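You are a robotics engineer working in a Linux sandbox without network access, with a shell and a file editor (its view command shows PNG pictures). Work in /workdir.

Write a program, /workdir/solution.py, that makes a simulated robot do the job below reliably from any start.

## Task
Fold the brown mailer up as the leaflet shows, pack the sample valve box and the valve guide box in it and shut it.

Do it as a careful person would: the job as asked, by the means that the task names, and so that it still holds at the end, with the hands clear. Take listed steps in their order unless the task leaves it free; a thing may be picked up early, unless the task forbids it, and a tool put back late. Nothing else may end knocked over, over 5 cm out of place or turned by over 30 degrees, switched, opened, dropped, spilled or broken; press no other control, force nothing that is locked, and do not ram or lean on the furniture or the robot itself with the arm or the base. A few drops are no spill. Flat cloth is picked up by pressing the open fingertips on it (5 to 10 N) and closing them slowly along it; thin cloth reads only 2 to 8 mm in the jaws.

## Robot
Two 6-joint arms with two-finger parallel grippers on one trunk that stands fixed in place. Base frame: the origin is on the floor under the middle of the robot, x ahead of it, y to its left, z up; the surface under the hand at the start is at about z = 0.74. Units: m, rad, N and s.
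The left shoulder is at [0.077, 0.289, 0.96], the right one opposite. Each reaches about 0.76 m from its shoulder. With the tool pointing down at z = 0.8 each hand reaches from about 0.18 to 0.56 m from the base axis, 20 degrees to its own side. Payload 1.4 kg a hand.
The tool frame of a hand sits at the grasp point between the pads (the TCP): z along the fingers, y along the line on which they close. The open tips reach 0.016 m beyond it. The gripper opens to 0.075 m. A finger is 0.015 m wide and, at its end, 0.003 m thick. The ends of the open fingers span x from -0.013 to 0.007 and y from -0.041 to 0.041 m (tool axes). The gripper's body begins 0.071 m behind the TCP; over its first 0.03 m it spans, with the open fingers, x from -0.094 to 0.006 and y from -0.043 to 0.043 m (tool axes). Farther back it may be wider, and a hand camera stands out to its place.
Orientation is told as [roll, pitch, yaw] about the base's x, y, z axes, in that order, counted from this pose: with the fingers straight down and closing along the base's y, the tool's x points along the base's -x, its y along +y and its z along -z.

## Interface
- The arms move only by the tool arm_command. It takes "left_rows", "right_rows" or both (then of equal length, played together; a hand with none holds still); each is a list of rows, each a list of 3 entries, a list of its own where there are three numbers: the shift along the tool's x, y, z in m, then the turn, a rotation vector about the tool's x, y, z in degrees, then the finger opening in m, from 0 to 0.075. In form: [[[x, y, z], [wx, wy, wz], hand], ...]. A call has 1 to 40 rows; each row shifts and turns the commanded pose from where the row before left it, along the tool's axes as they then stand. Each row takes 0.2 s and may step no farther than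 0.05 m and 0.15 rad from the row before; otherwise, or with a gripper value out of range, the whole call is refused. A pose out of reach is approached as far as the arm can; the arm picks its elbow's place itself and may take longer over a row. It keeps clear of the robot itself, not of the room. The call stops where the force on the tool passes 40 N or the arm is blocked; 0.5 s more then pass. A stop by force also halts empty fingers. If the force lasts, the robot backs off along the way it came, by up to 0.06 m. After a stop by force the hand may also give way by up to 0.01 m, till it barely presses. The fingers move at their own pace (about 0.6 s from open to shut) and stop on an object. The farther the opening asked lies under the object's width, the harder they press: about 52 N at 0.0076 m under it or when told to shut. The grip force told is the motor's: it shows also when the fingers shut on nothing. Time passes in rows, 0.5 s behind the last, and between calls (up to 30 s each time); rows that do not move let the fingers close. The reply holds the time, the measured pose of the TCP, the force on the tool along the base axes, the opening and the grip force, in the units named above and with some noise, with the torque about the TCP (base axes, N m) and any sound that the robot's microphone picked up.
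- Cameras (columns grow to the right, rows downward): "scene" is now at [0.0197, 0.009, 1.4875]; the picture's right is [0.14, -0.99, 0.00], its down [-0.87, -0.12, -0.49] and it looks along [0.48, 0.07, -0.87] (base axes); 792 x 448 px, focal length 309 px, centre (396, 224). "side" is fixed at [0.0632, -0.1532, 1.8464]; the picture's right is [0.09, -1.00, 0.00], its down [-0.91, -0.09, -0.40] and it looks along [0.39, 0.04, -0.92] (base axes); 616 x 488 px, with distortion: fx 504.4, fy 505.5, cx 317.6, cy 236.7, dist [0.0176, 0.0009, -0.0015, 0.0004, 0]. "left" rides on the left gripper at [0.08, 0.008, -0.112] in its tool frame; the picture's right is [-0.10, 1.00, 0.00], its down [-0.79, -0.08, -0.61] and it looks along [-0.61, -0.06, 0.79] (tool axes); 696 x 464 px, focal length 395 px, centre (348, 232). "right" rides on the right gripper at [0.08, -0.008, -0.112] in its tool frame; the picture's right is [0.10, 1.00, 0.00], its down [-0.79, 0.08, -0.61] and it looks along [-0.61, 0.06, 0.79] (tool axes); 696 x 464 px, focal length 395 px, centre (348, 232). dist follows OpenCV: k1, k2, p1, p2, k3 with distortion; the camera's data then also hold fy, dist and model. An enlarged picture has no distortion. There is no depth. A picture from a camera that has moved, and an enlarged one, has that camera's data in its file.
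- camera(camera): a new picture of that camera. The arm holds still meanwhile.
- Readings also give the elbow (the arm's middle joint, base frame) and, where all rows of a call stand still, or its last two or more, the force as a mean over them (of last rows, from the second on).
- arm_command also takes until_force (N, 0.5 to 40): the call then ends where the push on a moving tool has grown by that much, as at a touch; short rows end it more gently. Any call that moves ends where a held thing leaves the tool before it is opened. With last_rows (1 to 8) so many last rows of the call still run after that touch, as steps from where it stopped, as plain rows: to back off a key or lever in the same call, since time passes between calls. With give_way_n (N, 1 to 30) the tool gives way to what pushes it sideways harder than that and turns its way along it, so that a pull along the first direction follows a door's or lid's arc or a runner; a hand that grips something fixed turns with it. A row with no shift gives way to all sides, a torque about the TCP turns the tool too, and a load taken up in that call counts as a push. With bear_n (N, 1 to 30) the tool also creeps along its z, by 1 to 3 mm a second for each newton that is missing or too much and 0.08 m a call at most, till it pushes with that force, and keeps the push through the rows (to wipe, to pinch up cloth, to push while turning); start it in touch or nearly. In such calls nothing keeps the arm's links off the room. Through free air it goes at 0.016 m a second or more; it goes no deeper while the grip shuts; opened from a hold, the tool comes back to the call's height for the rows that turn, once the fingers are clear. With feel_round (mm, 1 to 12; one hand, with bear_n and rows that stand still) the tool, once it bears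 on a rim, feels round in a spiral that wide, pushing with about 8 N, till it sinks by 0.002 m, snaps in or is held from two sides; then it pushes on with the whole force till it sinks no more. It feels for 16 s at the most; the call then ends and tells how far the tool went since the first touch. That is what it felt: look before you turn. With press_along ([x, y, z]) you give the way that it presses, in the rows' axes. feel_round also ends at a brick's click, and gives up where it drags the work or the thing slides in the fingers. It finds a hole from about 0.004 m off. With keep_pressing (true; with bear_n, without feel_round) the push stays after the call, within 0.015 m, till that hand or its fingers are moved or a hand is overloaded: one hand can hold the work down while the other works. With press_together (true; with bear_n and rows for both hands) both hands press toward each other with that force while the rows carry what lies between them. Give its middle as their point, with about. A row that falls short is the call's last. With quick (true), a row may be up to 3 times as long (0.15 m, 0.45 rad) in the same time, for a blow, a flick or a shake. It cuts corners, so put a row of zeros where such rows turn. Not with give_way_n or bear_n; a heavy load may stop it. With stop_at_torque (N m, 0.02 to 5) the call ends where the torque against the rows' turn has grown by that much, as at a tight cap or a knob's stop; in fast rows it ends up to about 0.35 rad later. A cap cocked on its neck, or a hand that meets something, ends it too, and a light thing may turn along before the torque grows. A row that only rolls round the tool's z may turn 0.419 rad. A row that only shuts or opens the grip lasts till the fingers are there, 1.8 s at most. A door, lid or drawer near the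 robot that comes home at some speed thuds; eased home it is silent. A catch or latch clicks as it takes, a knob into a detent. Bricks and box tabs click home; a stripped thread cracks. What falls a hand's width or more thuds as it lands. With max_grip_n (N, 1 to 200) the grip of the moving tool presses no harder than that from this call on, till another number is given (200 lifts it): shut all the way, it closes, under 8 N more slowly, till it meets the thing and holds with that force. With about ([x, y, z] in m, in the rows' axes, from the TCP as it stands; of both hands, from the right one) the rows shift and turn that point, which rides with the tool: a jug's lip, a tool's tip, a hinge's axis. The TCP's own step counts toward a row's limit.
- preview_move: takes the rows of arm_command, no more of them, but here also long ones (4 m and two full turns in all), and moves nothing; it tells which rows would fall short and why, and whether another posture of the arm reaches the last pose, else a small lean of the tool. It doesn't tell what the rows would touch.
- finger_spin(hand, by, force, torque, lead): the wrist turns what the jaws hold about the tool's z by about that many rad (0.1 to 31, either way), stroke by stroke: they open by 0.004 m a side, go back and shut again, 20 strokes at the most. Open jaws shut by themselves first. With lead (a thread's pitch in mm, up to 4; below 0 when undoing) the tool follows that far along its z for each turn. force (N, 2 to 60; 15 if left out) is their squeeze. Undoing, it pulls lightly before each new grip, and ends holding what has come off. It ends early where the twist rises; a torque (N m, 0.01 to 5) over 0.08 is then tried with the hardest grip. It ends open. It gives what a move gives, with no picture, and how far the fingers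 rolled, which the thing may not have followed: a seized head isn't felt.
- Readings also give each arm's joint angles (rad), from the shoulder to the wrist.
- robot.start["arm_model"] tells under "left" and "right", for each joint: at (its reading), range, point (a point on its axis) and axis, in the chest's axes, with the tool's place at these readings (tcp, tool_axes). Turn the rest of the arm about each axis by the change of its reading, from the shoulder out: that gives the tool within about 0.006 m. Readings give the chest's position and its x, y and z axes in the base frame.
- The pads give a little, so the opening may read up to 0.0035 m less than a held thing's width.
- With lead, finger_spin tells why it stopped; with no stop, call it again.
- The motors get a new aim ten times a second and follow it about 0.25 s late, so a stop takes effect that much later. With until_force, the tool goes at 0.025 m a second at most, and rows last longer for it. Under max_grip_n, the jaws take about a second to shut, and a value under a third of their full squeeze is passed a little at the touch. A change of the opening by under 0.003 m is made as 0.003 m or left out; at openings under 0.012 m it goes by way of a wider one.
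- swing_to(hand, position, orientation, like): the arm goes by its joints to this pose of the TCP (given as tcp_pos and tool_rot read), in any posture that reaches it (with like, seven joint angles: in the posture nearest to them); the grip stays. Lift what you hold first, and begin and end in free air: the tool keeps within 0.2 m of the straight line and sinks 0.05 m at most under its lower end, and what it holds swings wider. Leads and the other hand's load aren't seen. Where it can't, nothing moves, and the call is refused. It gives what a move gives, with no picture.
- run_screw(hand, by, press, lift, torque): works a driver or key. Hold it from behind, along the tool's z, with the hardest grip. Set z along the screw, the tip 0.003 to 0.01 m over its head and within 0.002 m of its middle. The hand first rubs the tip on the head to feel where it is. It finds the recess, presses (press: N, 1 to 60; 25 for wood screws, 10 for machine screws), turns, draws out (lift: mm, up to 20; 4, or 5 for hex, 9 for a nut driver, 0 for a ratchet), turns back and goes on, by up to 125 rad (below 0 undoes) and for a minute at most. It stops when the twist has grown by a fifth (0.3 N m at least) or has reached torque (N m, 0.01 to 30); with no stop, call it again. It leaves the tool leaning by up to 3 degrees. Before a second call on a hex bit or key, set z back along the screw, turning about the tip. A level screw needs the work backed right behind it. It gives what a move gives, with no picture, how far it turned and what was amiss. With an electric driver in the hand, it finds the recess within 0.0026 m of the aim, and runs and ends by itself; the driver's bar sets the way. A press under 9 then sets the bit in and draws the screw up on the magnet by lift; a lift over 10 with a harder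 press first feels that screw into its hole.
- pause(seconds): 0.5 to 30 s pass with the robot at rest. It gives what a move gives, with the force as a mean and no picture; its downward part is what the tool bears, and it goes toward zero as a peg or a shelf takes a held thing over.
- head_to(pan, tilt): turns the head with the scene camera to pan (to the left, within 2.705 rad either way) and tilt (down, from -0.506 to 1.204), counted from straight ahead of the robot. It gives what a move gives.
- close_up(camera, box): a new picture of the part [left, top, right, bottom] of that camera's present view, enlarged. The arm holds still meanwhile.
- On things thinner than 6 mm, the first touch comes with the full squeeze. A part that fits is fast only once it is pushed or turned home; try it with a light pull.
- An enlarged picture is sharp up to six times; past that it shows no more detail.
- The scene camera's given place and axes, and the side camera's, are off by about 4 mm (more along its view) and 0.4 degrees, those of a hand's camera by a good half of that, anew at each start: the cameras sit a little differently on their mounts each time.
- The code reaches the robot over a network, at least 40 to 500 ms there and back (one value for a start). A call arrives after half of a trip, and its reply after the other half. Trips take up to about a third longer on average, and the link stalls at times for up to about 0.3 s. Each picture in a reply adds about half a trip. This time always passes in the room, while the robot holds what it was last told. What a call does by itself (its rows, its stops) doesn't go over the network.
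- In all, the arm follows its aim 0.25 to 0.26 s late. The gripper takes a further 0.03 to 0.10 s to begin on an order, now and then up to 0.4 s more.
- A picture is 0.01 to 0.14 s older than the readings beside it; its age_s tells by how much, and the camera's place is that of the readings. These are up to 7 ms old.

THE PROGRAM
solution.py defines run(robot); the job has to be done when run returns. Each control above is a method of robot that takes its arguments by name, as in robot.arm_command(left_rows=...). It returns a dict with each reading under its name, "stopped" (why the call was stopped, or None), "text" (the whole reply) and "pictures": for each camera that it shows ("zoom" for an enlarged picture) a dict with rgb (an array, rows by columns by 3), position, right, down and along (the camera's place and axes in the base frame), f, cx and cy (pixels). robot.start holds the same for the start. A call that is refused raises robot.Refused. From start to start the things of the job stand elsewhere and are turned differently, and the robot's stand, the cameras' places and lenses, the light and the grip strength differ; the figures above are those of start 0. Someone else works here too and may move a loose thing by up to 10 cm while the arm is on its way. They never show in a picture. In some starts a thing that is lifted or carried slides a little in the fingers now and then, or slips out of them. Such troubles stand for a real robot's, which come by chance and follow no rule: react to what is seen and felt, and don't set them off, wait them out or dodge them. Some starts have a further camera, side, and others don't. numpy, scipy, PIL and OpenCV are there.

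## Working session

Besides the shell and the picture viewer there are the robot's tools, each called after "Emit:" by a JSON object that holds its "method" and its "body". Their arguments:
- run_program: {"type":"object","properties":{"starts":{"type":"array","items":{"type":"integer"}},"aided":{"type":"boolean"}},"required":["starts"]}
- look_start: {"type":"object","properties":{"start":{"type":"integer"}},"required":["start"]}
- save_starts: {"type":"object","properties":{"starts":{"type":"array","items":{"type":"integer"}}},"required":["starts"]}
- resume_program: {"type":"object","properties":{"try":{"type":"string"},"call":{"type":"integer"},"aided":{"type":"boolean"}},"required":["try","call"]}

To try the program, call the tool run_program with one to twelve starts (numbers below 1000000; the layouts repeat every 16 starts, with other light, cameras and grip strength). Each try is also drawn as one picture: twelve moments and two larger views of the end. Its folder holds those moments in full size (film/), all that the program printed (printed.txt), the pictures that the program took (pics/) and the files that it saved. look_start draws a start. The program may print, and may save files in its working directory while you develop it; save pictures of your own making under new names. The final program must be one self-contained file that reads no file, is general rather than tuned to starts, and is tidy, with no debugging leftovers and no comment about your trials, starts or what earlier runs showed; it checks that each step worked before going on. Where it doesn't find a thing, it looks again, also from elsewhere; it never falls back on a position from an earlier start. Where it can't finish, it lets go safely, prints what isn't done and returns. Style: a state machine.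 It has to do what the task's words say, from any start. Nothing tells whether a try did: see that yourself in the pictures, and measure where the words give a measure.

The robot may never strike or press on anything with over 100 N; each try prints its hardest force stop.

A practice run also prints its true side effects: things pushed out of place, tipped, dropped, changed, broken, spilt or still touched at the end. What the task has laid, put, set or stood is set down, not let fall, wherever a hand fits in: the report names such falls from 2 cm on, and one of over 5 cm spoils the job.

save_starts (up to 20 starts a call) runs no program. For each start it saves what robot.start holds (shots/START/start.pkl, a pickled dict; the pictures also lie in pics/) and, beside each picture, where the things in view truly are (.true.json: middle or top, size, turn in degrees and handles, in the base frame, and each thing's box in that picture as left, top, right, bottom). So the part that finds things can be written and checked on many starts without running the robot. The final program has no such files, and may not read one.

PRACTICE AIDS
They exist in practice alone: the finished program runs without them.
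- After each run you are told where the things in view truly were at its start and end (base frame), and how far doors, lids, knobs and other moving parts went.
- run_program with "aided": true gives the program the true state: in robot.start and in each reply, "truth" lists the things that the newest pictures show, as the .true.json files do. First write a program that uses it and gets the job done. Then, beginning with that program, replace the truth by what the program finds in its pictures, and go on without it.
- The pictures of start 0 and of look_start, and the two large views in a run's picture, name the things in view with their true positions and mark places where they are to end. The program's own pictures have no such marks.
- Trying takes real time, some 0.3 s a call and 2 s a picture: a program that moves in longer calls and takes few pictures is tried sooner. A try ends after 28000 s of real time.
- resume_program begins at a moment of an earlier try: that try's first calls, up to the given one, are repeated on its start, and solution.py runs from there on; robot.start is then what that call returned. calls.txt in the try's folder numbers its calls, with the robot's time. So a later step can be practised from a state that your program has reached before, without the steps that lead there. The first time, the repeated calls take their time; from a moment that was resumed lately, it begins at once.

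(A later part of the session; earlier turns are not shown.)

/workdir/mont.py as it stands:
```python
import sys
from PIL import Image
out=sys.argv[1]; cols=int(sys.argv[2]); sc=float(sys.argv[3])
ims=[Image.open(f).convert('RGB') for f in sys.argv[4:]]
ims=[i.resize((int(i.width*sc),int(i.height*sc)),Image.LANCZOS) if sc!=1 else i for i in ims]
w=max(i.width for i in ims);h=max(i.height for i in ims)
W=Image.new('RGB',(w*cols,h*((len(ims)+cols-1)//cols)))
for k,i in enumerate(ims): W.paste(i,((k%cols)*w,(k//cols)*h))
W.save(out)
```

Emit:
{"method": "run_program", "body": {"starts": [218,219,220,221,222,223,224,225,226,227], "aided": false}}

```text
start 218: the program ran to its end; ended at 1356 s after 530 calls; force stops 0; side effects: none; picture: runs/064_start218/film.png
truly, at the start (base frame, m): brown mailer middle [0.293, -0.166, 0.741], turned -81.0 degrees; sample valve box middle [0.432, 0.115, 0.757], turned 147.0 degrees; brown mailer inside top [0.297, -0.165, 0.743], turned -81.0 degrees; valve guide box middle [0.346, -0.527, 0.75], turned 93.0 degrees; brown mailer right inner wall middle [0.324, -0.358, 0.741], turned to 0.0 degrees (shut 90.0, open 0.0); brown mailer right front ear middle [0.226, -0.293, 0.741], turned to -0.0 degrees (shut 90.0, open 0.0); brown mailer right wall top middle [0.318, -0.324, 0.741], turned to 0.0 degrees (shut 90.0, open 0.0); brown mailer left inner wall middle [0.263, 0.026, 0.741], turned to 0.0 degrees (shut 90.0, open 0.0); brown mailer right outer wall middle [0.313, -0.289, 0.741], turned to -0.0 degrees (shut 90.0, open 0.0); brown mailer left wall top middle [0.269, -0.008, 0.741], turned to 0.0 degrees (shut 90.0, open 0.0); brown mailer left back ear middle [0.361, -0.039, 0.741],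 turned to 0.0 degrees (shut 90.0, open 0.0); brown mailer front wall middle [0.207, -0.18, 0.741], turned to 0.0 degrees (shut 90.0, open 0.0); brown mailer right back ear middle [0.397, -0.266, 0.741], turned to 0.0 degrees (shut 90.0, open 0.0); brown mailer left outer wall middle [0.274, -0.042, 0.741], turned to -0.0 degrees (shut 90.0, open 0.0)
truly, at the end (base frame, m): brown mailer middle [0.341, 0.011, 0.741], turned -89.0 degrees; sample valve box middle [0.322, 0.01, 0.76], turned 91.0 degrees; brown mailer inside top [0.345, 0.011, 0.743], turned -89.0 degrees; valve guide box middle [0.369, -0.012, 0.753], turned -90.0 degrees; leaflet middle [0.611, -0.474, 0.873], turned -100.0 degrees; brown mailer left wall top middle [0.34, 0.101, 0.805], turned to 89.6 degrees (shut 90.0, open 0.0)
truly, parts that move: brown mailer right inner wall turns from 90 (shut) to 0 (open) degrees: 0 at the start, 0 to 109.6 on the way, 89.9 at the end; brown mailer right front ear turns from 90 (shut) to 0 (open) degrees: -0 at the start, -12 to 152.7 on the way, 89.5 at the end; brown mailer right wall top turns from 90 (shut) to 0 (open) degrees: 0 at the start, -0.3 to 90.6 on the way, 89.5 at the end; brown mailer left inner wall turns from 90 (shut) to 0 (open) degrees: 0 at the start, 0 to 95.9 on the way, 89.7 at the end; brown mailer right outer wall turns from 90 (shut) to 0 (open) degrees: -0 at the start, -0 to 90.5 on the way, 89.6 at the end; brown mailer left wall top turns from 90 (shut) to 0 (open) degrees: 0 at the start, 0 to 89.7 on the way, 89.6 at the end; brown mailer left back ear turns from 90 (shut) to 0 (open) degrees: 0 at the start, -19.7 to 153.7 on the way, 89.5 at the end; brown mailer front wall turns from 90 (shut) to 0 (open) degrees: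 0 at the start, 0 to 140.7 on the way, 89.2 at the end
find the mailer and the two boxes
get to know the left arm
get to know the right arm
put the sample valve box aside
put the valve guide box aside
bring the mailer within reach
bring the mailer within reach
get to know the left arm well
get to know the right arm well
crease the front wall
raise the front wall
lift the edge of the tuck flap
raise the back wall
bring the mailer within reach
fold in the right ears
fold in the left ears
roll the right side wall home
roll the left side wall home
bring the mailer within reach
pack the valve guide box
pack the sample valve box
fold the tuck flap
fold the left wing of the lid
shut the lid
The mailer is folded, packed and shut.

start 219: the program ran to its end; ended at 1450 s after 606 calls; force stops 0; side effects: none; picture: runs/064_start219/film.png
truly, at the start (base frame, m): brown mailer middle [0.387, 0.043, 0.741], turned -86.0 degrees; sample valve box middle [0.586, 0.235, 0.757], turned 29.0 degrees; brown mailer inside top [0.391, 0.043, 0.743], turned -86.0 degrees; valve guide box middle [0.466, -0.313, 0.75], turned 67.0 degrees; brown mailer right front ear middle [0.309, -0.078, 0.741], turned to -0.0 degrees (shut 90.0, open 0.0); brown mailer front wall middle [0.3, 0.036, 0.741], turned to 0.0 degrees (shut 90.0, open 0.0); brown mailer right outer wall middle [0.396, -0.082, 0.741], turned to -0.0 degrees (shut 90.0, open 0.0); brown mailer right wall top middle [0.399, -0.117, 0.741], turned to 0.0 degrees (shut 90.0, open 0.0); brown mailer right inner wall middle [0.401, -0.151, 0.741], turned to 0.0 degrees (shut 90.0, open 0.0); brown mailer right back ear middle [0.482, -0.066, 0.741], turned to 0.0 degrees (shut 90.0, open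 0.0); brown mailer left front ear middle [0.293, 0.151, 0.741], turned to -0.0 degrees (shut 90.0, open 0.0); brown mailer left inner wall middle [0.374, 0.236, 0.741], turned to 0.0 degrees (shut 90.0, open 0.0); brown mailer back wall middle [0.475, 0.049, 0.741], turned to -0.0 degrees (shut 90.0, open 0.0); brown mailer left wall top middle [0.376, 0.202, 0.741], turned to 0.0 degrees (shut 90.0, open 0.0); brown mailer left outer wall middle [0.379, 0.167, 0.741], turned to -0.0 degrees (shut 90.0, open 0.0); brown mailer right lid wing middle [0.569, -0.05, 0.741], turned to 0.0 degrees (shut 90.0, open 0.0)
truly, at the end (base frame, m): brown mailer middle [0.334, 0.015, 0.741], turned -93.0 degrees; sample valve box middle [0.314, 0.013, 0.76], turned -93.0 degrees; brown mailer inside top [0.338, 0.015, 0.743], turned -93.0 degrees; valve guide box middle [0.36, -0.009, 0.753], turned 85.0 degrees; brown mailer left wall top middle [0.339, 0.105, 0.805], turned to 89.6 degrees (shut 90.0, open 0.0); brown mailer left lid wing middle [0.335, 0.095, 0.817], turned to 94.1 degrees (shut 90.0, open 0.0); brown mailer left front ear middle [0.308, 0.107, 0.771], turned to 89.5 degrees (shut 90.0, open 0.0); brown mailer left outer wall middle [0.339, 0.108, 0.773], turned to 89.6 degrees (shut 90.0, open 0.0)
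truly, parts that move: brown mailer right front ear turns from 90 (shut) to 0 (open) degrees: -0 at the start, -24.5 to 152.2 on the way, 89.5 at the end; brown mailer front wall turns from 90 (shut) to 0 (open) degrees: 0 at the start, 0 to 145.2 on the way, 90.9 at the end; brown mailer right outer wall turns from 90 (shut) to 0 (open) degrees: -0 at the start, -0 to 90.4 on the way, 89.6 at the end; brown mailer right wall top turns from 90 (shut) to 0 (open) degrees: 0 at the start, -0.3 to 89.7 on the way, 88.7 at the end; brown mailer right inner wall turns from 90 (shut) to 0 (open) degrees: 0 at the start, 0 to 109.2 on the way, 90.6 at the end; brown mailer right back ear turns from 90 (shut) to 0 (open) degrees: 0 at the start, -19 to 147.5 on the way, 89.5 at the end; brown mailer left front ear turns from 90 (shut) to 0 (open) degrees: -0 at the start, -24.5 to 148.7 on the way, 89.5 at the end; brown mailer left inner wall turns from 90 (shut) to 0 (open) degrees: 0 at the start, 0 to 102.8 on the way, 89.7 at the end
find the mailer and the two boxes
get to know the left arm
get to know the right arm
put the sample valve box aside
  broke off: a move was cut short: stopped in row 3 (left hand): the held thing left the tool; the commanded pose is now the measured one
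put the sample valve box aside
put the valve guide box aside
bring the mailer within reach
bring the mailer within reach
bring the mailer within reach
get to know the left arm well
get to know the right arm well
crease the front wall
raise the front wall
lift the edge of the tuck flap
raise the back wall
bring the mailer within reach
fold in the right ears
fold in the left ears
roll the right side wall home
roll the left side wall home
bring the mailer within reach
pack the valve guide box
pack the sample valve box
fold the tuck flap
fold the left wing of the lid
shut the lid
shut the lid
shut the lid
Not done: shut the lid

start 220: the program ran to its end; ended at 1327 s after 596 calls; force stops 0; side effects: none; picture: runs/064_start220/film.png
truly, at the start (base frame, m): brown mailer middle [0.342, 0.071, 0.741], turned -81.0 degrees; sample valve box middle [0.601, 0.302, 0.757], turned 163.0 degrees; brown mailer inside top [0.346, 0.071, 0.743], turned -81.0 degrees; valve guide box middle [0.408, -0.299, 0.75], turned -175.0 degrees; brown mailer right wall top middle [0.367, -0.087, 0.741], turned to 0.0 degrees (shut 90.0, open 0.0); brown mailer right inner wall middle [0.372, -0.121, 0.741], turned to 0.0 degrees (shut 90.0, open 0.0); brown mailer right front ear middle [0.274, -0.056, 0.741], turned to -0.0 degrees (shut 90.0, open 0.0); brown mailer right outer wall middle [0.361, -0.053, 0.741], turned to -0.0 degrees (shut 90.0, open 0.0); brown mailer right back ear middle [0.445, -0.029, 0.741], turned to 0.0 degrees (shut 90.0, open 0.0); brown mailer front wall middle [0.255, 0.057, 0.741], turned to 0.0 degrees (shut 90.0, open 0.0); brown mailer back wall middle [0.429, 0.084, 0.741], turned to -0.0 degrees (shut 90.0, open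 0.0); brown mailer right lid wing middle [0.531, -0.006, 0.741], turned to 0.0 degrees (shut 90.0, open 0.0); brown mailer left inner wall middle [0.311, 0.262, 0.741], turned to 0.0 degrees (shut 90.0, open 0.0); brown mailer left wall top middle [0.317, 0.229, 0.741], turned to 0.0 degrees (shut 90.0, open 0.0); brown mailer lid middle [0.514, 0.098, 0.741], turned to -0.0 degrees (shut 90.0, open 0.0); brown mailer left front ear middle [0.238, 0.171, 0.741], turned to -0.0 degrees (shut 90.0, open 0.0)
truly, at the end (base frame, m): brown mailer middle [0.367, 0.012, 0.741], turned -92.0 degrees; sample valve box middle [0.346, 0.009, 0.76], turned 88.0 degrees; brown mailer inside top [0.371, 0.012, 0.743], turned -92.0 degrees; valve guide box middle [0.395, -0.01, 0.753], turned -93.0 degrees; brown mailer left wall top middle [0.371, 0.102, 0.805], turned to 89.9 degrees (shut 90.0, open 0.0); brown mailer left lid wing middle [0.367, 0.093, 0.817], turned to 92.2 degrees (shut 90.0, open 0.0)
truly, parts that move: brown mailer right wall top turns from 90 (shut) to 0 (open) degrees: 0 at the start, -0.2 to 89.9 on the way, 89.7 at the end; brown mailer right inner wall turns from 90 (shut) to 0 (open) degrees: 0 at the start, 0 to 97.6 on the way, 89.6 at the end; brown mailer right front ear turns from 90 (shut) to 0 (open) degrees: -0 at the start, -22.1 to 150.1 on the way, 89.5 at the end; brown mailer right outer wall turns from 90 (shut) to 0 (open) degrees: -0 at the start, -0 to 90.5 on the way, 89.6 at the end; brown mailer right back ear turns from 90 (shut) to 0 (open) degrees: 0 at the start, -18.2 to 148.3 on the way, 89.5 at the end; brown mailer front wall turns from 90 (shut) to 0 (open) degrees: 0 at the start, 0 to 144.4 on the way, 90.9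 at the end; brown mailer back wall turns from 90 (shut) to 0 (open) degrees: -0 at the start, -0.1 to 144.3 on the way, 91.2 at the end; brown mailer right lid wing turns from 90 (shut) to 0 (open) degrees: 0 at the start, 0 to 162.4 on the way, 95.6 at the end
find the mailer and the two boxes
get to know the left arm
get to know the right arm
put the sample valve box aside
put the valve guide box aside
  broke off: a move was cut short: stopped in row 15 (right hand): the held thing left the tool; the commanded pose is now the measured one
put the valve guide box aside
  broke off: the valve guide box is no longer where it was seen
put the valve guide box aside
bring the mailer within reach
bring the mailer within reach
bring the mailer within reach
get to know the left arm well
get to know the right arm well
crease the front wall
raise the front wall
lift the edge of the tuck flap
raise the back wall
bring the mailer within reach
fold in the right ears
fold in the left ears
roll the right side wall home
roll the left side wall home
pack the valve guide box
pack the sample valve box
fold the tuck flap
fold the left wing of the lid
shut the lid
shut the lid
shut the lid
Not done: shut the lid

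start 221: the program ran to its end; ended at 911 s after 423 calls; force stops 0; side effects: sample box front is still touched; sample box left inner is still touched; sample box left roll is still touched; picture: runs/064_start221/film.png
truly, at the start (base frame, m): brown mailer middle [0.356, -0.043, 0.741], turned -91.0 degrees; sample valve box middle [0.353, 0.221, 0.757], turned -167.0 degrees; brown mailer inside top [0.36, -0.043, 0.743], turned -91.0 degrees; valve guide box middle [0.416, -0.375, 0.75], turned 103.0 degrees; brown mailer left front ear middle [0.27, 0.073, 0.741], turned to -0.0 degrees (shut 90.0, open 0.0); brown mailer left outer wall middle [0.357, 0.082, 0.741], turned to -0.0 degrees (shut 90.0, open 0.0); brown mailer left wall top middle [0.357, 0.117, 0.741], turned to 0.0 degrees (shut 90.0, open 0.0); brown mailer front wall middle [0.268, -0.042, 0.741], turned to 0.0 degrees (shut 90.0, open 0.0); brown mailer left inner wall middle [0.358, 0.151, 0.741], turned to 0.0 degrees (shut 90.0, open 0.0); brown mailer left back ear middle [0.444, 0.071, 0.741], turned to 0.0 degrees (shut 90.0, open 0.0); brown mailer back wall middle [0.444, -0.044, 0.741], turned to -0.0 degrees (shut 90.0, open 0.0); brown mailer right front ear middle [0.268, -0.157, 0.741], turned to -0.0 degrees (shut 90.0, open 0.0); brown mailer right outer wall middle [0.354, -0.168, 0.741], turned to -0.0 degrees (shut 90.0, open 0.0); brown mailer left lid wing middle [0.532, 0.061, 0.741], turned to 0.0 degrees (shut 90.0, open 0.0); brown mailer right wall top middle [0.354, -0.203, 0.741], turned to 0.0 degrees (shut 90.0, open 0.0); brown mailer right back ear middle [0.441, -0.159, 0.741], turned to 0.0 degrees (shut 90.0, open 0.0)
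truly, at the end (base frame, m): brown mailer middle [0.366, 0.006, 0.743], turned -92.0 degrees; sample valve box middle [0.295, 0.467, 0.757], turned -90.0 degrees; brown mailer inside top [0.37, 0.006, 0.744], turned -92.0 degrees; valve guide box middle [0.381, -0.468, 0.75], turned 90.0 degrees; brown mailer left outer wall middle [0.37, 0.1, 0.773], turned to 90.4 degrees (shut 90.0, open 0.0); brown mailer left inner wall middle [0.369, 0.093, 0.773], turned to 90.0 degrees (shut 90.0, open 0.0); brown mailer left back ear middle [0.401, 0.095, 0.772], turned to 90.0 degrees (shut 90.0, open 0.0); brown mailer left wall top middle [0.37, 0.096, 0.804], turned to 90.4 degrees (shut 90.0, open 0.0); brown mailer left front ear middle [0.337, 0.098, 0.772], turned to 90.0 degrees (shut 90.0, open 0.0); brown mailer front wall middle [0.309, 0.009, 0.774], turned to 88.6 degrees (shut 90.0, open 0.0); brown mailer right front ear middle [0.33, -0.082, 0.775], turned to 89.5 degrees (shut 90.0, open 0.0); brown mailer right wall top middle [0.363, -0.083, 0.807], turned to 91.0 degrees (shut 90.0, open 0.0); brown mailer right inner wall middle [0.363, -0.08, 0.776], turned to 88.3 degrees (shut 90.0, open 0.0); brown mailer right outer wall middle [0.362, -0.087, 0.776], turned to 89.6 degrees (shut 90.0, open 0.0); brown mailer back wall middle [0.423, 0.004, 0.774], turned to 89.3 degrees (shut 90.0, open 0.0); brown mailer right back ear middle [0.394, -0.085, 0.774], turned to 89.5 degrees (shut 90.0, open 0.0)
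truly, parts that move: brown mailer left front ear turns from 90 (shut) to 0 (open) degrees: -0 at the start, -24.5 to 148.6 on the way, 90 at the end; brown mailer left outer wall turns from 90 (shut) to 0 (open) degrees: -0 at the start, -0 to 90.4 on the way, 90.4 at the end; brown mailer left wall top turns from 90 (shut) to 0 (open) degrees: 0 at the start, 0 to 90.4 on the way, 90.4 at the end; brown mailer front wall turns from 90 (shut) to 0 (open) degrees: 0 at the start, 0 to 145.3 on the way, 88.6 at the end; brown mailer left inner wall turns from 90 (shut) to 0 (open) degrees: 0 at the start, 0 to 105.7 on the way, 90 at the end; brown mailer left back ear turns from 90 (shut) to 0 (open) degrees: 0 at the start, -18.3 to 146.7 on the way, 90 at the end; brown mailer back wall turns from 90 (shut) to 0 (open) degrees: -0 at the start, -0.1 to 144.3 on the way, 89.3 at the end; brown mailer right front ear turns from 90 (shut) to 0 (open) degrees: -0 at the start, -24.5 to 144.7 on the way, 89.5 at the end
find the mailer and the two boxes
get to know the left arm
get to know the right arm
put the sample valve box aside
put the valve guide box aside
bring the mailer within reach
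bring the mailer within reach
bring the mailer within reach
get to know the left arm well
get to know the right arm well
crease the front wall
crease the front wall
crease the front wall
raise the front wall
lift the edge of the tuck flap
raise the back wall
bring the mailer within reach
fold in the right ears
fold in the left ears
roll the right side wall home
roll the left side wall home
  broke off: a move was cut short: row 1 (row 1: the arm would meet the robot's body; short by 0.034 m and 0.122 rad)
  broke off: a move was cut short: row 1 (row 1: the arm would meet the robot's body; short by 0.038 m and 0.122 rad)
  broke off: a move was cut short: row 1 (row 1: the arm would meet the robot's body; short by 0.045 m and 0.122 rad)
  broke off: a move was cut short: row 1 (row 1: the arm would meet the robot's body; short by 0.043 m and 0.122 rad)
Not done: roll the left side wall home; pack the valve guide box; pack the sample valve box; fold the tuck flap; fold the right wing of the lid; fold the left wing of the lid; shut the lid

start 222: the program ran to its end; ended at 1345 s after 594 calls; force stops 0; side effects: none; picture: runs/064_start222/film.png
truly, at the start (base frame, m): brown mailer middle [0.502, -0.074, 0.741], turned 41.0 degrees; sample valve box middle [0.352, 0.293, 0.757], turned -154.0 degrees; brown mailer inside top [0.5, -0.071, 0.743], turned 41.0 degrees; valve guide box middle [0.436, -0.313, 0.75], turned -121.0 degrees; brown mailer tuck flap middle [0.334, 0.12, 0.741], turned to -0.0 degrees (shut 90.0, open 0.0); brown mailer lid middle [0.388, 0.058, 0.741], turned to -0.0 degrees (shut 90.0, open 0.0); brown mailer left lid wing middle [0.308, -0.011, 0.741], turned to 0.0 degrees (shut 90.0, open 0.0); brown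 mailer right lid wing middle [0.468, 0.127, 0.741], turned to 0.0 degrees (shut 90.0, open 0.0); brown mailer back wall middle [0.445, -0.007, 0.741], turned to -0.0 degrees (shut 90.0, open 0.0); brown mailer left back ear middle [0.359, -0.084, 0.741], turned to 0.0 degrees (shut 90.0, open 0.0); brown mailer right back ear middle [0.533, 0.067, 0.741], turned to 0.0 degrees (shut 90.0, open 0.0); brown mailer left outer wall middle [0.408, -0.156, 0.741], turned to -0.0 degrees (shut 90.0, open 0.0); brown mailer left wall top middle [0.382, -0.179, 0.741], turned to 0.0 degrees (shut 90.0, open 0.0); brown mailer right outer wall middle [0.597, 0.008, 0.741], turned to -0.0 degrees (shut 90.0, open 0.0); brown mailer left inner wall middle [0.356, -0.201, 0.741], turned to 0.0 degrees (shut 90.0, open 0.0); brown mailer right wall top middle [0.623, 0.031, 0.741], turned to 0.0 degrees (shut 90.0, open 0.0)
truly, at the end (base frame, m): brown mailer middle [0.372, 0.013, 0.741], turned -95.0 degrees; sample valve box middle [0.349, 0.014, 0.76], turned 85.0 degrees; brown mailer inside top [0.376, 0.013, 0.743], turned -95.0 degrees; valve guide box middle [0.396, -0.013, 0.753], turned -97.0 degrees; leaflet middle [0.668, -0.444, 0.873], turned -102.0 degrees
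truly, parts that move: brown mailer tuck flap turns from 90 (shut) to 0 (open) degrees: -0 at the start, -0.1 to 127.7 on the way, 60.6 at the end; brown mailer lid turns from 90 (shut) to 0 (open) degrees: -0 at the start, -3.8 to 86.3 on the way, 53.8 at the end; brown mailer left lid wing turns from 90 (shut) to 0 (open) degrees: 0 at the start, 0 to 157.6 on the way, 93.9 at the end; brown mailer right lid wing turns from 90 (shut) to 0 (open) degrees: 0 at the start, 0 to 161.4 on the way, 95.7 at the end; brown mailer back wall turns from 90 (shut) to 0 (open) degrees: -0 at the start, -0 to 145.7 on the way, 91.2 at the end; brown mailer left back ear turns from 90 (shut) to 0 (open) degrees: 0 at the start, -22 to 156.8 on the way, 89.5 at the end; brown mailer right back ear turns from 90 (shut) to 0 (open) degrees: 0 at the start, -22 to 149.5 on the way, 89.5 at the end; brown mailer left outer wall turns from 90 (shut) to 0 (open) degrees: -0 at the start, -0 to 90.4 on the way, 89.6 at the end
find the mailer and the two boxes
get to know the left arm
get to know the right arm
put the sample valve box aside
put the valve guide box aside
bring the mailer within reach
bring the mailer within reach
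bring the mailer within reach
get to know the left arm well
get to know the right arm well
crease the front wall
crease the front wall
raise the front wall
lift the edge of the tuck flap
raise the back wall
bring the mailer within reach
fold in the right ears
fold in the left ears
roll the right side wall home
roll the left side wall home
pack the valve guide box
pack the sample valve box
fold the tuck flap
fold the left wing of the lid
shut the lid
shut the lid
shut the lid
Not done: shut the lid

start 223: the program ran to its end; ended at 1240 s after 540 calls; force stops 0; side effects: none; picture: runs/064_start223/film.png
truly, at the start (base frame, m): brown mailer middle [0.402, -0.087, 0.741], turned -9.0 degrees; sample valve box middle [0.408, 0.255, 0.757], turned -16.0 degrees; brown mailer inside top [0.402, -0.083, 0.743], turned -9.0 degrees; valve guide box middle [0.482, -0.282, 0.75], turned -44.0 degrees; brown mailer left lid wing middle [0.327, 0.102, 0.741], turned to 0.0 degrees (shut 90.0, open 0.0); brown mailer left back ear middle [0.303, 0.017, 0.741], turned to 0.0 degrees (shut 90.0, open 0.0); brown mailer lid middle [0.431, 0.085, 0.741], turned to -0.0 degrees (shut 90.0, open 0.0); brown mailer back wall middle [0.416, 0.0, 0.741], turned to -0.0 degrees (shut 90.0, open 0.0); brown mailer tuck flap middle [0.444, 0.166, 0.741], turned to -0.0 degrees (shut 90.0, open 0.0); brown mailer left outer wall middle [0.278, -0.067, 0.741], turned to -0.0 degrees (shut 90.0, open 0.0); brown mailer left wall top middle [0.244, -0.061, 0.741], turned to -0.0 degrees (shut 90.0, open 0.0); brown mailer left inner wall middle [0.21, -0.055, 0.741], turned to -0.0 degrees (shut 90.0, open 0.0); brown mailer right lid wing middle [0.534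, 0.068, 0.741], turned to 0.0 degrees (shut 90.0, open 0.0); brown mailer right back ear middle [0.529, -0.021, 0.741], turned to 0.0 degrees (shut 90.0, open 0.0); brown mailer left front ear middle [0.274, -0.154, 0.741], turned to -0.0 degrees (shut 90.0, open 0.0); brown mailer front wall middle [0.387, -0.174, 0.741], turned to 0.0 degrees (shut 90.0, open 0.0)
truly, at the end (base frame, m): brown mailer middle [0.35, 0.022, 0.741], turned -89.0 degrees; sample valve box middle [0.328, 0.02, 0.76], turned -87.0 degrees; brown mailer inside top [0.354, 0.022, 0.743], turned -89.0 degrees; valve guide box middle [0.372, 0.001, 0.753], turned 91.0 degrees; brown mailer left wall top middle [0.348, 0.112, 0.805], turned to 89.2 degrees (shut 90.0, open 0.0); brown mailer left front ear middle [0.316, 0.111, 0.772], turned to 89.5 degrees (shut 90.0, open 0.0)
truly, parts that move: brown mailer left lid wing turns from 90 (shut) to 0 (open) degrees: 0 at the start, -0.1 to 152.9 on the way, 91.3 at the end; brown mailer left back ear turns from 90 (shut) to 0 (open) degrees: 0 at the start, -19.4 to 146.2 on the way, 89.5 at the end; brown mailer lid turns from 90 (shut) to 0 (open) degrees: -0 at the start, -2.9 to 91.2 on the way, 91.2 at the end; brown mailer back wall turns from 90 (shut) to 0 (open) degrees: -0 at the start, -0 to 144.7 on the way, 91.2 at the end; brown mailer tuck flap turns from 90 (shut) to 0 (open) degrees: -0 at the start, -0 to 126.7 on the way, 88.4 at the end; brown mailer left outer wall turns from 90 (shut) to 0 (open) degrees: -0 at the start, -0 to 90.4 on the way, 89.6 at the end; brown mailer left wall top turns from 90 (shut) to 0 (open) degrees: -0 at the start, -0 to 90.3 on the way, 89.2 at the end; brown mailer left inner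 wall turns from 90 (shut) to 0 (open) degrees: -0 at the start, -0 to 106 on the way, 90.1 at the end
find the mailer and the two boxes
get to know the left arm
get to know the right arm
put the sample valve box aside
put the valve guide box aside
bring the mailer within reach
bring the mailer within reach
get to know the left arm well
get to know the right arm well
crease the front wall
raise the front wall
lift the edge of the tuck flap
raise the back wall
bring the mailer within reach
fold in the right ears
fold in the left ears
roll the right side wall home
roll the left side wall home
bring the mailer within reach
pack the valve guide box
pack the sample valve box
fold the tuck flap
fold the left wing of the lid
shut the lid
The mailer is folded, packed and shut.

start 224: the program ran to its end; ended at 75 s after 61 calls; force stops 0; side effects: none; picture: runs/064_start224/film.png
truly, at the start (base frame, m): brown mailer middle [0.468, -0.064, 0.741], turned -82.0 degrees; sample valve box middle [0.404, 0.295, 0.757], turned 165.0 degrees; brown mailer inside top [0.472, -0.064, 0.743], turned -82.0 degrees; valve guide box middle [0.571, -0.332, 0.75], turned -49.0 degrees; brown mailer left front ear middle [0.366, 0.037, 0.741], turned to -0.0 degrees (shut 90.0, open 0.0); brown mailer left inner wall middle [0.44, 0.128, 0.741], turned to 0.0 degrees (shut 90.0, open 0.0); brown mailer left wall top middle [0.445, 0.094, 0.741], turned to 0.0 degrees (shut 90.0, open 0.0); brown mailer left outer wall middle [0.45, 0.06, 0.741], turned to -0.0 degrees (shut 90.0, open 0.0); brown mailer front wall middle [0.382, -0.077, 0.741], turned to 0.0 degrees (shut 90.0, open 0.0); brown mailer left back ear middle [0.537, 0.062, 0.741], turned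 to 0.0 degrees (shut 90.0, open 0.0); brown mailer back wall middle [0.556, -0.051, 0.741], turned to -0.0 degrees (shut 90.0, open 0.0); brown mailer right front ear middle [0.399, -0.19, 0.741], turned to -0.0 degrees (shut 90.0, open 0.0); brown mailer left lid wing middle [0.626, 0.065, 0.741], turned to 0.0 degrees (shut 90.0, open 0.0); brown mailer right outer wall middle [0.487, -0.188, 0.741], turned to -0.0 degrees (shut 90.0, open 0.0); brown mailer right inner wall middle [0.497, -0.256, 0.741], turned to 0.0 degrees (shut 90.0, open 0.0); brown mailer lid middle [0.641, -0.039, 0.741], turned to -0.0 degrees (shut 90.0, open 0.0)
truly, at the end (base frame, m): brown mailer middle [0.468, -0.064, 0.741], turned -82.0 degrees; sample valve box middle [0.404, 0.295, 0.757], turned 165.0 degrees; brown mailer inside top [0.472, -0.064, 0.743], turned -82.0 degrees; valve guide box middle [0.571, -0.332, 0.75], turned -49.0 degrees; brown mailer right inner wall middle [0.497, -0.256, 0.741], turned to 0.0 degrees (shut 90.0, open 0.0); brown mailer right front ear middle [0.399, -0.19, 0.741], turned to -0.0 degrees (shut 90.0, open 0.0); brown mailer right wall top middle [0.492, -0.222, 0.741], turned to 0.0 degrees (shut 90.0, open 0.0); brown mailer right outer wall middle [0.487, -0.188, 0.741], turned to -0.0 degrees (shut 90.0, open 0.0)
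truly, parts that move: brown mailer left front ear turns from 90 (shut) to 0 (open) degrees: -0 at the start, -0 to -0 on the way, -0 at the end; brown mailer left inner wall turns from 90 (shut) to 0 (open) degrees: 0 at the start, 0 to 0 on the way, 0 at the end; brown mailer left wall top turns from 90 (shut) to 0 (open) degrees: 0 at the start, 0 to 0 on the way, 0 at the end; brown mailer left outer wall turns from 90 (shut) to 0 (open) degrees: -0 at the start, -0 to -0 on the way, -0 at the end; brown mailer front wall turns from 90 (shut) to 0 (open) degrees: 0 at the start, 0 to 0 on the way, 0 at the end; brown mailer left back ear turns from 90 (shut) to 0 (open) degrees: 0 at the start, 0 to 0 on the way, 0 at the end; brown mailer back wall turns from 90 (shut) to 0 (open) degrees: -0 at the start, -0 to -0 on the way, -0 at the end; brown mailer right front ear turns from 90 (shut) to 0 (open) degrees: -0 at the start, -0 to -0 on the way, -0 at the end
find the mailer and the two boxes
  broke off: the valve guide box is not to be seen
find the mailer and the two boxes
  broke off: the valve guide box is not to be seen
find the mailer and the two boxes
  broke off: the valve guide box is not to be seen
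Not done: find the mailer and the two boxes; get to know the left arm; get to know the right arm; put the sample valve box aside; put the valve guide box aside; bring the mailer within reach; get to know the left arm well; get to know the right arm well; crease the front wall; raise the front wall; lift the edge of the tuck flap; raise the back wall; fold in the right ears; fold in the left ears; roll the right side wall home; roll the left side wall home; pack the valve guide box; pack the sample valve box; fold the tuck flap; fold the right wing of the lid; fold the left wing of the lid; shut the lid

start 225: the program ran to its end; ended at 1200 s after 517 calls; force stops 0; side effects: none; picture: runs/064_start225/film.png
truly, at the start (base frame, m): brown mailer middle [0.476, 0.066, 0.741], turned -39.0 degrees; sample valve box middle [0.257, 0.328, 0.757], turned 31.0 degrees; brown mailer inside top [0.478, 0.069, 0.743], turned -39.0 degrees; valve guide box middle [0.419, -0.259, 0.75], turned 136.0 degrees; brown mailer left front ear middle [0.332, 0.071, 0.741], turned to -0.0 degrees (shut 90.0, open 0.0); brown mailer left inner wall middle [0.325, 0.188, 0.741], turned to 0.0 degrees (shut 90.0, open 0.0); brown mailer left wall top middle [0.352, 0.167, 0.741], turned to 0.0 degrees (shut 90.0, open 0.0); brown mailer front wall middle [0.42, -0.002, 0.741], turned to 0.0 degrees (shut 90.0, open 0.0); brown mailer left outer wall middle [0.379, 0.145, 0.741], turned to -0.0 degrees (shut 90.0, open 0.0); brown mailer left back ear middle [0.441, 0.206, 0.741], turned to 0.0 degrees (shut 90.0, open 0.0); brown mailer right front ear middle [0.51, -0.074, 0.741], turned to -0.0 degrees (shut 90.0, open 0.0); brown mailer left lid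 wing middle [0.505, 0.268, 0.741], turned to 0.0 degrees (shut 90.0, open 0.0); brown mailer back wall middle [0.531, 0.134, 0.741], turned to -0.0 degrees (shut 90.0, open 0.0); brown mailer right outer wall middle [0.572, -0.013, 0.741], turned to -0.0 degrees (shut 90.0, open 0.0); brown mailer lid middle [0.586, 0.201, 0.741], turned to -0.0 degrees (shut 90.0, open 0.0); brown mailer right wall top middle [0.599, -0.035, 0.741], turned to 0.0 degrees (shut 90.0, open 0.0)
truly, at the end (base frame, m): brown mailer middle [0.367, 0.01, 0.741], turned -90.0 degrees; sample valve box middle [0.345, 0.01, 0.76], turned 91.0 degrees; brown mailer inside top [0.371, 0.01, 0.743], turned -90.0 degrees; valve guide box middle [0.394, -0.013, 0.753], turned -91.0 degrees; brown mailer left wall top middle [0.366, 0.1, 0.805], turned to 90.0 degrees (shut 90.0, open 0.0)
truly, parts that move: brown mailer left front ear turns from 90 (shut) to 0 (open) degrees: -0 at the start, -27.7 to 149.8 on the way, 89.5 at the end; brown mailer left inner wall turns from 90 (shut) to 0 (open) degrees: 0 at the start, 0 to 104.7 on the way, 89.3 at the end; brown mailer left wall top turns from 90 (shut) to 0 (open) degrees: 0 at the start, 0 to 90.1 on the way, 90 at the end; brown mailer front wall turns from 90 (shut) to 0 (open) degrees: 0 at the start, 0 to 146.4 on the way, 89.2 at the end; brown mailer left outer wall turns from 90 (shut) to 0 (open) degrees: -0 at the start, -0 to 90.3 on the way, 89.6 at the end; brown mailer left back ear turns from 90 (shut) to 0 (open) degrees: 0 at the start, -17.5 to 149.1 on the way, 89.5 at the end; brown mailer right front ear turns from 90 (shut) to 0 (open) degrees: -0 at the start, -27.7 to 148 on the way, 89.5 at the end; brown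 mailer left lid wing turns from 90 (shut) to 0 (open) degrees: 0 at the start, 0 to 157.2 on the way, 93.9 at the end
find the mailer and the two boxes
get to know the left arm
get to know the right arm
put the sample valve box aside
put the valve guide box aside
bring the mailer within reach
bring the mailer within reach
get to know the left arm well
get to know the right arm well
crease the front wall
raise the front wall
lift the edge of the tuck flap
raise the back wall
bring the mailer within reach
fold in the right ears
fold in the left ears
roll the right side wall home
roll the left side wall home
pack the valve guide box
pack the sample valve box
fold the tuck flap
fold the left wing of the lid
shut the lid
The mailer is folded, packed and shut.

start 226: the program ran to its end; ended at 1332 s after 540 calls; force stops 0; side effects: none; picture: runs/064_start226/film.png
truly, at the start (base frame, m): brown mailer middle [0.381, 0.063, 0.741], turned -63.0 degrees; sample valve box middle [0.395, 0.394, 0.757], turned 124.0 degrees; brown mailer inside top [0.385, 0.065, 0.743], turned -63.0 degrees; valve guide box middle [0.493, -0.234, 0.75], turned 101.0 degrees; brown mailer left inner wall middle [0.293, 0.236, 0.741], turned to 0.0 degrees (shut 90.0, open 0.0); brown mailer left wall top middle [0.309, 0.205, 0.741], turned to 0.0 degrees (shut 90.0, open 0.0); brown mailer left outer wall middle [0.325, 0.174, 0.741], turned to -0.0 degrees (shut 90.0, open 0.0); brown mailer left back ear middle [0.406, 0.204, 0.741], turned to 0.0 degrees (shut 90.0, open 0.0); brown mailer left front ear middle [0.252, 0.126, 0.741], turned to -0.0 degrees (shut 90.0, open 0.0); brown mailer left lid wing middle [0.489, 0.236, 0.741], turned to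 0.0 degrees (shut 90.0, open 0.0); brown mailer right front ear middle [0.356, -0.079, 0.741], turned to -0.0 degrees (shut 90.0, open 0.0); brown mailer front wall middle [0.303, 0.023, 0.741], turned to 0.0 degrees (shut 90.0, open 0.0); brown mailer back wall middle [0.46, 0.103, 0.741], turned to -0.0 degrees (shut 90.0, open 0.0); brown mailer right outer wall middle [0.438, -0.049, 0.741], turned to -0.0 degrees (shut 90.0, open 0.0); brown mailer lid middle [0.537, 0.142, 0.741], turned to -0.0 degrees (shut 90.0, open 0.0); brown mailer right wall top middle [0.454, -0.08, 0.741], turned to 0.0 degrees (shut 90.0, open 0.0)
truly, at the end (base frame, m): brown mailer middle [0.386, 0.012, 0.741], turned -92.0 degrees; sample valve box middle [0.365, 0.009, 0.76], turned 88.0 degrees; brown mailer inside top [0.39, 0.012, 0.743], turned -92.0 degrees; valve guide box middle [0.412, -0.015, 0.753], turned -92.0 degrees; brown mailer left wall top middle [0.389, 0.102, 0.805], turned to 89.5 degrees (shut 90.0, open 0.0); brown mailer left lid wing middle [0.385, 0.093, 0.817], turned to 92.2 degrees (shut 90.0, open 0.0)
truly, parts that move: brown mailer left inner wall turns from 90 (shut) to 0 (open) degrees: 0 at the start, 0 to 103.9 on the way, 89.8 at the end; brown mailer left wall top turns from 90 (shut) to 0 (open) degrees: 0 at the start, 0 to 90.4 on the way, 89.5 at the end; brown mailer left outer wall turns from 90 (shut) to 0 (open) degrees: -0 at the start, -0.1 to 90.4 on the way, 89.6 at the end; brown mailer left back ear turns from 90 (shut) to 0 (open) degrees: 0 at the start, -18.9 to 151.9 on the way, 89.5 at the end; brown mailer left front ear turns from 90 (shut) to 0 (open) degrees: -0 at the start, -25.9 to 146.7 on the way, 89.5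 at the end; brown mailer left lid wing turns from 90 (shut) to 0 (open) degrees: 0 at the start, 0 to 154.4 on the way, 92.2 at the end; brown mailer right front ear turns from 90 (shut) to 0 (open) degrees: -0 at the start, -25.9 to 153.7 on the way, 89.5 at the end; brown mailer front wall turns from 90 (shut) to 0 (open) degrees: 0 at the start, 0 to 145.8 on the way, 90.9 at the end
find the mailer and the two boxes
get to know the left arm
get to know the right arm
put the sample valve box aside
put the valve guide box aside
bring the mailer within reach
bring the mailer within reach
get to know the left arm well
get to know the right arm well
crease the front wall
raise the front wall
lift the edge of the tuck flap
raise the back wall
bring the mailer within reach
fold in the right ears
fold in the left ears
roll the right side wall home
roll the left side wall home
pack the valve guide box
pack the sample valve box
fold the tuck flap
fold the left wing of the lid
shut the lid
shut the lid
shut the lid
Not done: shut the lid

start 227: the program ran to its end; ended at 1277 s after 533 calls; force stops 0; side effects: none; picture: runs/064_start227/film.png
truly, at the start (base frame, m): brown mailer middle [0.282, 0.046, 0.741], turned -86.0 degrees; sample valve box middle [0.536, 0.305, 0.757], turned 127.0 degrees; brown mailer inside top [0.286, 0.046, 0.743], turned -86.0 degrees; valve guide box middle [0.46, -0.167, 0.75], turned -13.0 degrees; brown mailer right inner wall middle [0.295, -0.147, 0.741], turned to 0.0 degrees (shut 90.0, open 0.0); brown mailer right wall top middle [0.293, -0.113, 0.741], turned to 0.0 degrees (shut 90.0, open 0.0); brown mailer left inner wall middle [0.268, 0.24, 0.741], turned to 0.0 degrees (shut 90.0,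 open 0.0); brown mailer right outer wall middle [0.29, -0.079, 0.741], turned to -0.0 degrees (shut 90.0, open 0.0); brown mailer left wall top middle [0.271, 0.206, 0.741], turned to 0.0 degrees (shut 90.0, open 0.0); brown mailer right front ear middle [0.203, -0.075, 0.741], turned to -0.0 degrees (shut 90.0, open 0.0); leaflet middle [0.682, -0.322, 0.873], turned -100.0 degrees; brown mailer right back ear middle [0.376, -0.062, 0.741], turned to 0.0 degrees (shut 90.0, open 0.0); brown mailer left outer wall middle [0.273, 0.171, 0.741], turned to -0.0 degrees (shut 90.0, open 0.0)
truly, at the end (base frame, m): brown mailer middle [0.364, 0.008, 0.741], turned -90.0 degrees; sample valve box middle [0.343, 0.007, 0.76], turned 91.0 degrees; brown mailer inside top [0.368, 0.009, 0.743], turned -90.0 degrees; valve guide box middle [0.391, -0.012, 0.753], turned 89.0 degrees; brown mailer left wall top middle [0.363, 0.099, 0.805], turned to 89.2 degrees (shut 90.0, open 0.0)
truly, parts that move: brown mailer right inner wall turns from 90 (shut) to 0 (open) degrees: 0 at the start, 0 to 109.2 on the way, 90.1 at the end; brown mailer right wall top turns from 90 (shut) to 0 (open) degrees: 0 at the start, -0.2 to 90.2 on the way, 89.2 at the end; brown mailer left inner wall turns from 90 (shut) to 0 (open) degrees: 0 at the start, 0 to 102.9 on the way, 90.1 at the end; brown mailer right outer wall turns from 90 (shut) to 0 (open) degrees: -0 at the start, -0 to 90.4 on the way, 89.6 at the end; brown mailer left wall top turns from 90 (shut) to 0 (open) degrees: 0 at the start, 0 to 89.3 on the way, 89.2 at the end; brown mailer right front ear turns from 90 (shut) to 0 (open) degrees: -0 at the start, -19.2 to 148.2 on the way, 89.5 at the end; brown mailer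 right back ear turns from 90 (shut) to 0 (open) degrees: 0 at the start, -22.1 to 149.5 on the way, 89.5 at the end; brown mailer left outer wall turns from 90 (shut) to 0 (open) degrees: -0 at the start, -0 to 90.4 on the way, 89.6 at the end
find the mailer and the two boxes
get to know the left arm
get to know the right arm
put the sample valve box aside
put the valve guide box aside
bring the mailer within reach
bring the mailer within reach
bring the mailer within reach
get to know the left arm well
get to know the right arm well
crease the front wall
raise the front wall
lift the edge of the tuck flap
raise the back wall
bring the mailer within reach
fold in the right ears
fold in the left ears
roll the right side wall home
roll the left side wall home
pack the valve guide box
pack the sample valve box
fold the tuck flap
fold the left wing of the lid
shut the lid
The mailer is folded, packed and shut.
```

```bash
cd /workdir
for s in 219 220 222 226 225; do echo $s $(ls runs/064_start$s/pics/*.png | tail -16 | xargs -n1 basename | sed 's/.png//' | tr '\n' ' '); done; head -3 runs/064_start226/calls.txt; tail -100 runs/064_start226/calls.txt | grep -v arm_command | tr '\n' ';'
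python3 mont.py /tmp/a.png 3 0.62 $(for s in 219 220 222 226; do ls runs/064_start$s/pics/*left.png | tail -3 | head -1; done) runs/064_start224/pics/000_scene.png $(ls runs/064_start224/pics/*right.png | sed -n 2p)
```

```text
219 525_scene 526_zoom 527_zoom 529_zoom 567_zoom 570_zoom 596_zoom 598_zoom 620_zoom 623_left 626_zoom 641_zoom 644_left 647_zoom 658_zoom 661_left
220 511_scene 512_zoom 513_zoom 515_zoom 550_zoom 553_zoom 582_zoom 584_zoom 608_zoom 611_left 614_zoom 627_zoom 630_left 633_zoom 645_zoom 649_left
222 512_scene 513_zoom 514_zoom 516_zoom 553_zoom 556_zoom 581_zoom 583_zoom 607_zoom 610_left 613_zoom 626_zoom 629_left 632_zoom 644_zoom 648_left
226 453_scene 454_zoom 455_zoom 457_zoom 496_zoom 499_zoom 527_zoom 530_zoom 552_zoom 555_left 559_zoom 571_zoom 574_left 577_zoom 590_zoom 593_left
225 446_zoom 447_scene 448_zoom 452_left 459_zoom 471_zoom 472_scene 473_zoom 474_zoom 476_zoom 510_zoom 513_zoom 539_zoom 541_zoom 564_zoom 567_left
1 2.9 s arm_command
2 3.8 s swing_to
3 8.8 s arm_command
446 1085.3 s close_up;449 1097.6 s close_up;469 1135.5 s pause;476 1156.9 s close_up;478 1163.7 s close_up;496 1197.3 s pause;499 1207.2 s swing_to;500 1207.4 s close_up;502 1216.1 s pause;503 1216.3 s camera;506 1229.6 s close_up;515 1253.2 s pause;518 1262.3 s close_up;520 1271.2 s pause;521 1271.4 s camera;524 1284.9 s close_up;533 1307.9 s pause;536 1317.1 s close_up;538 1325.0 s pause;539 1325.3 s camera;
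```

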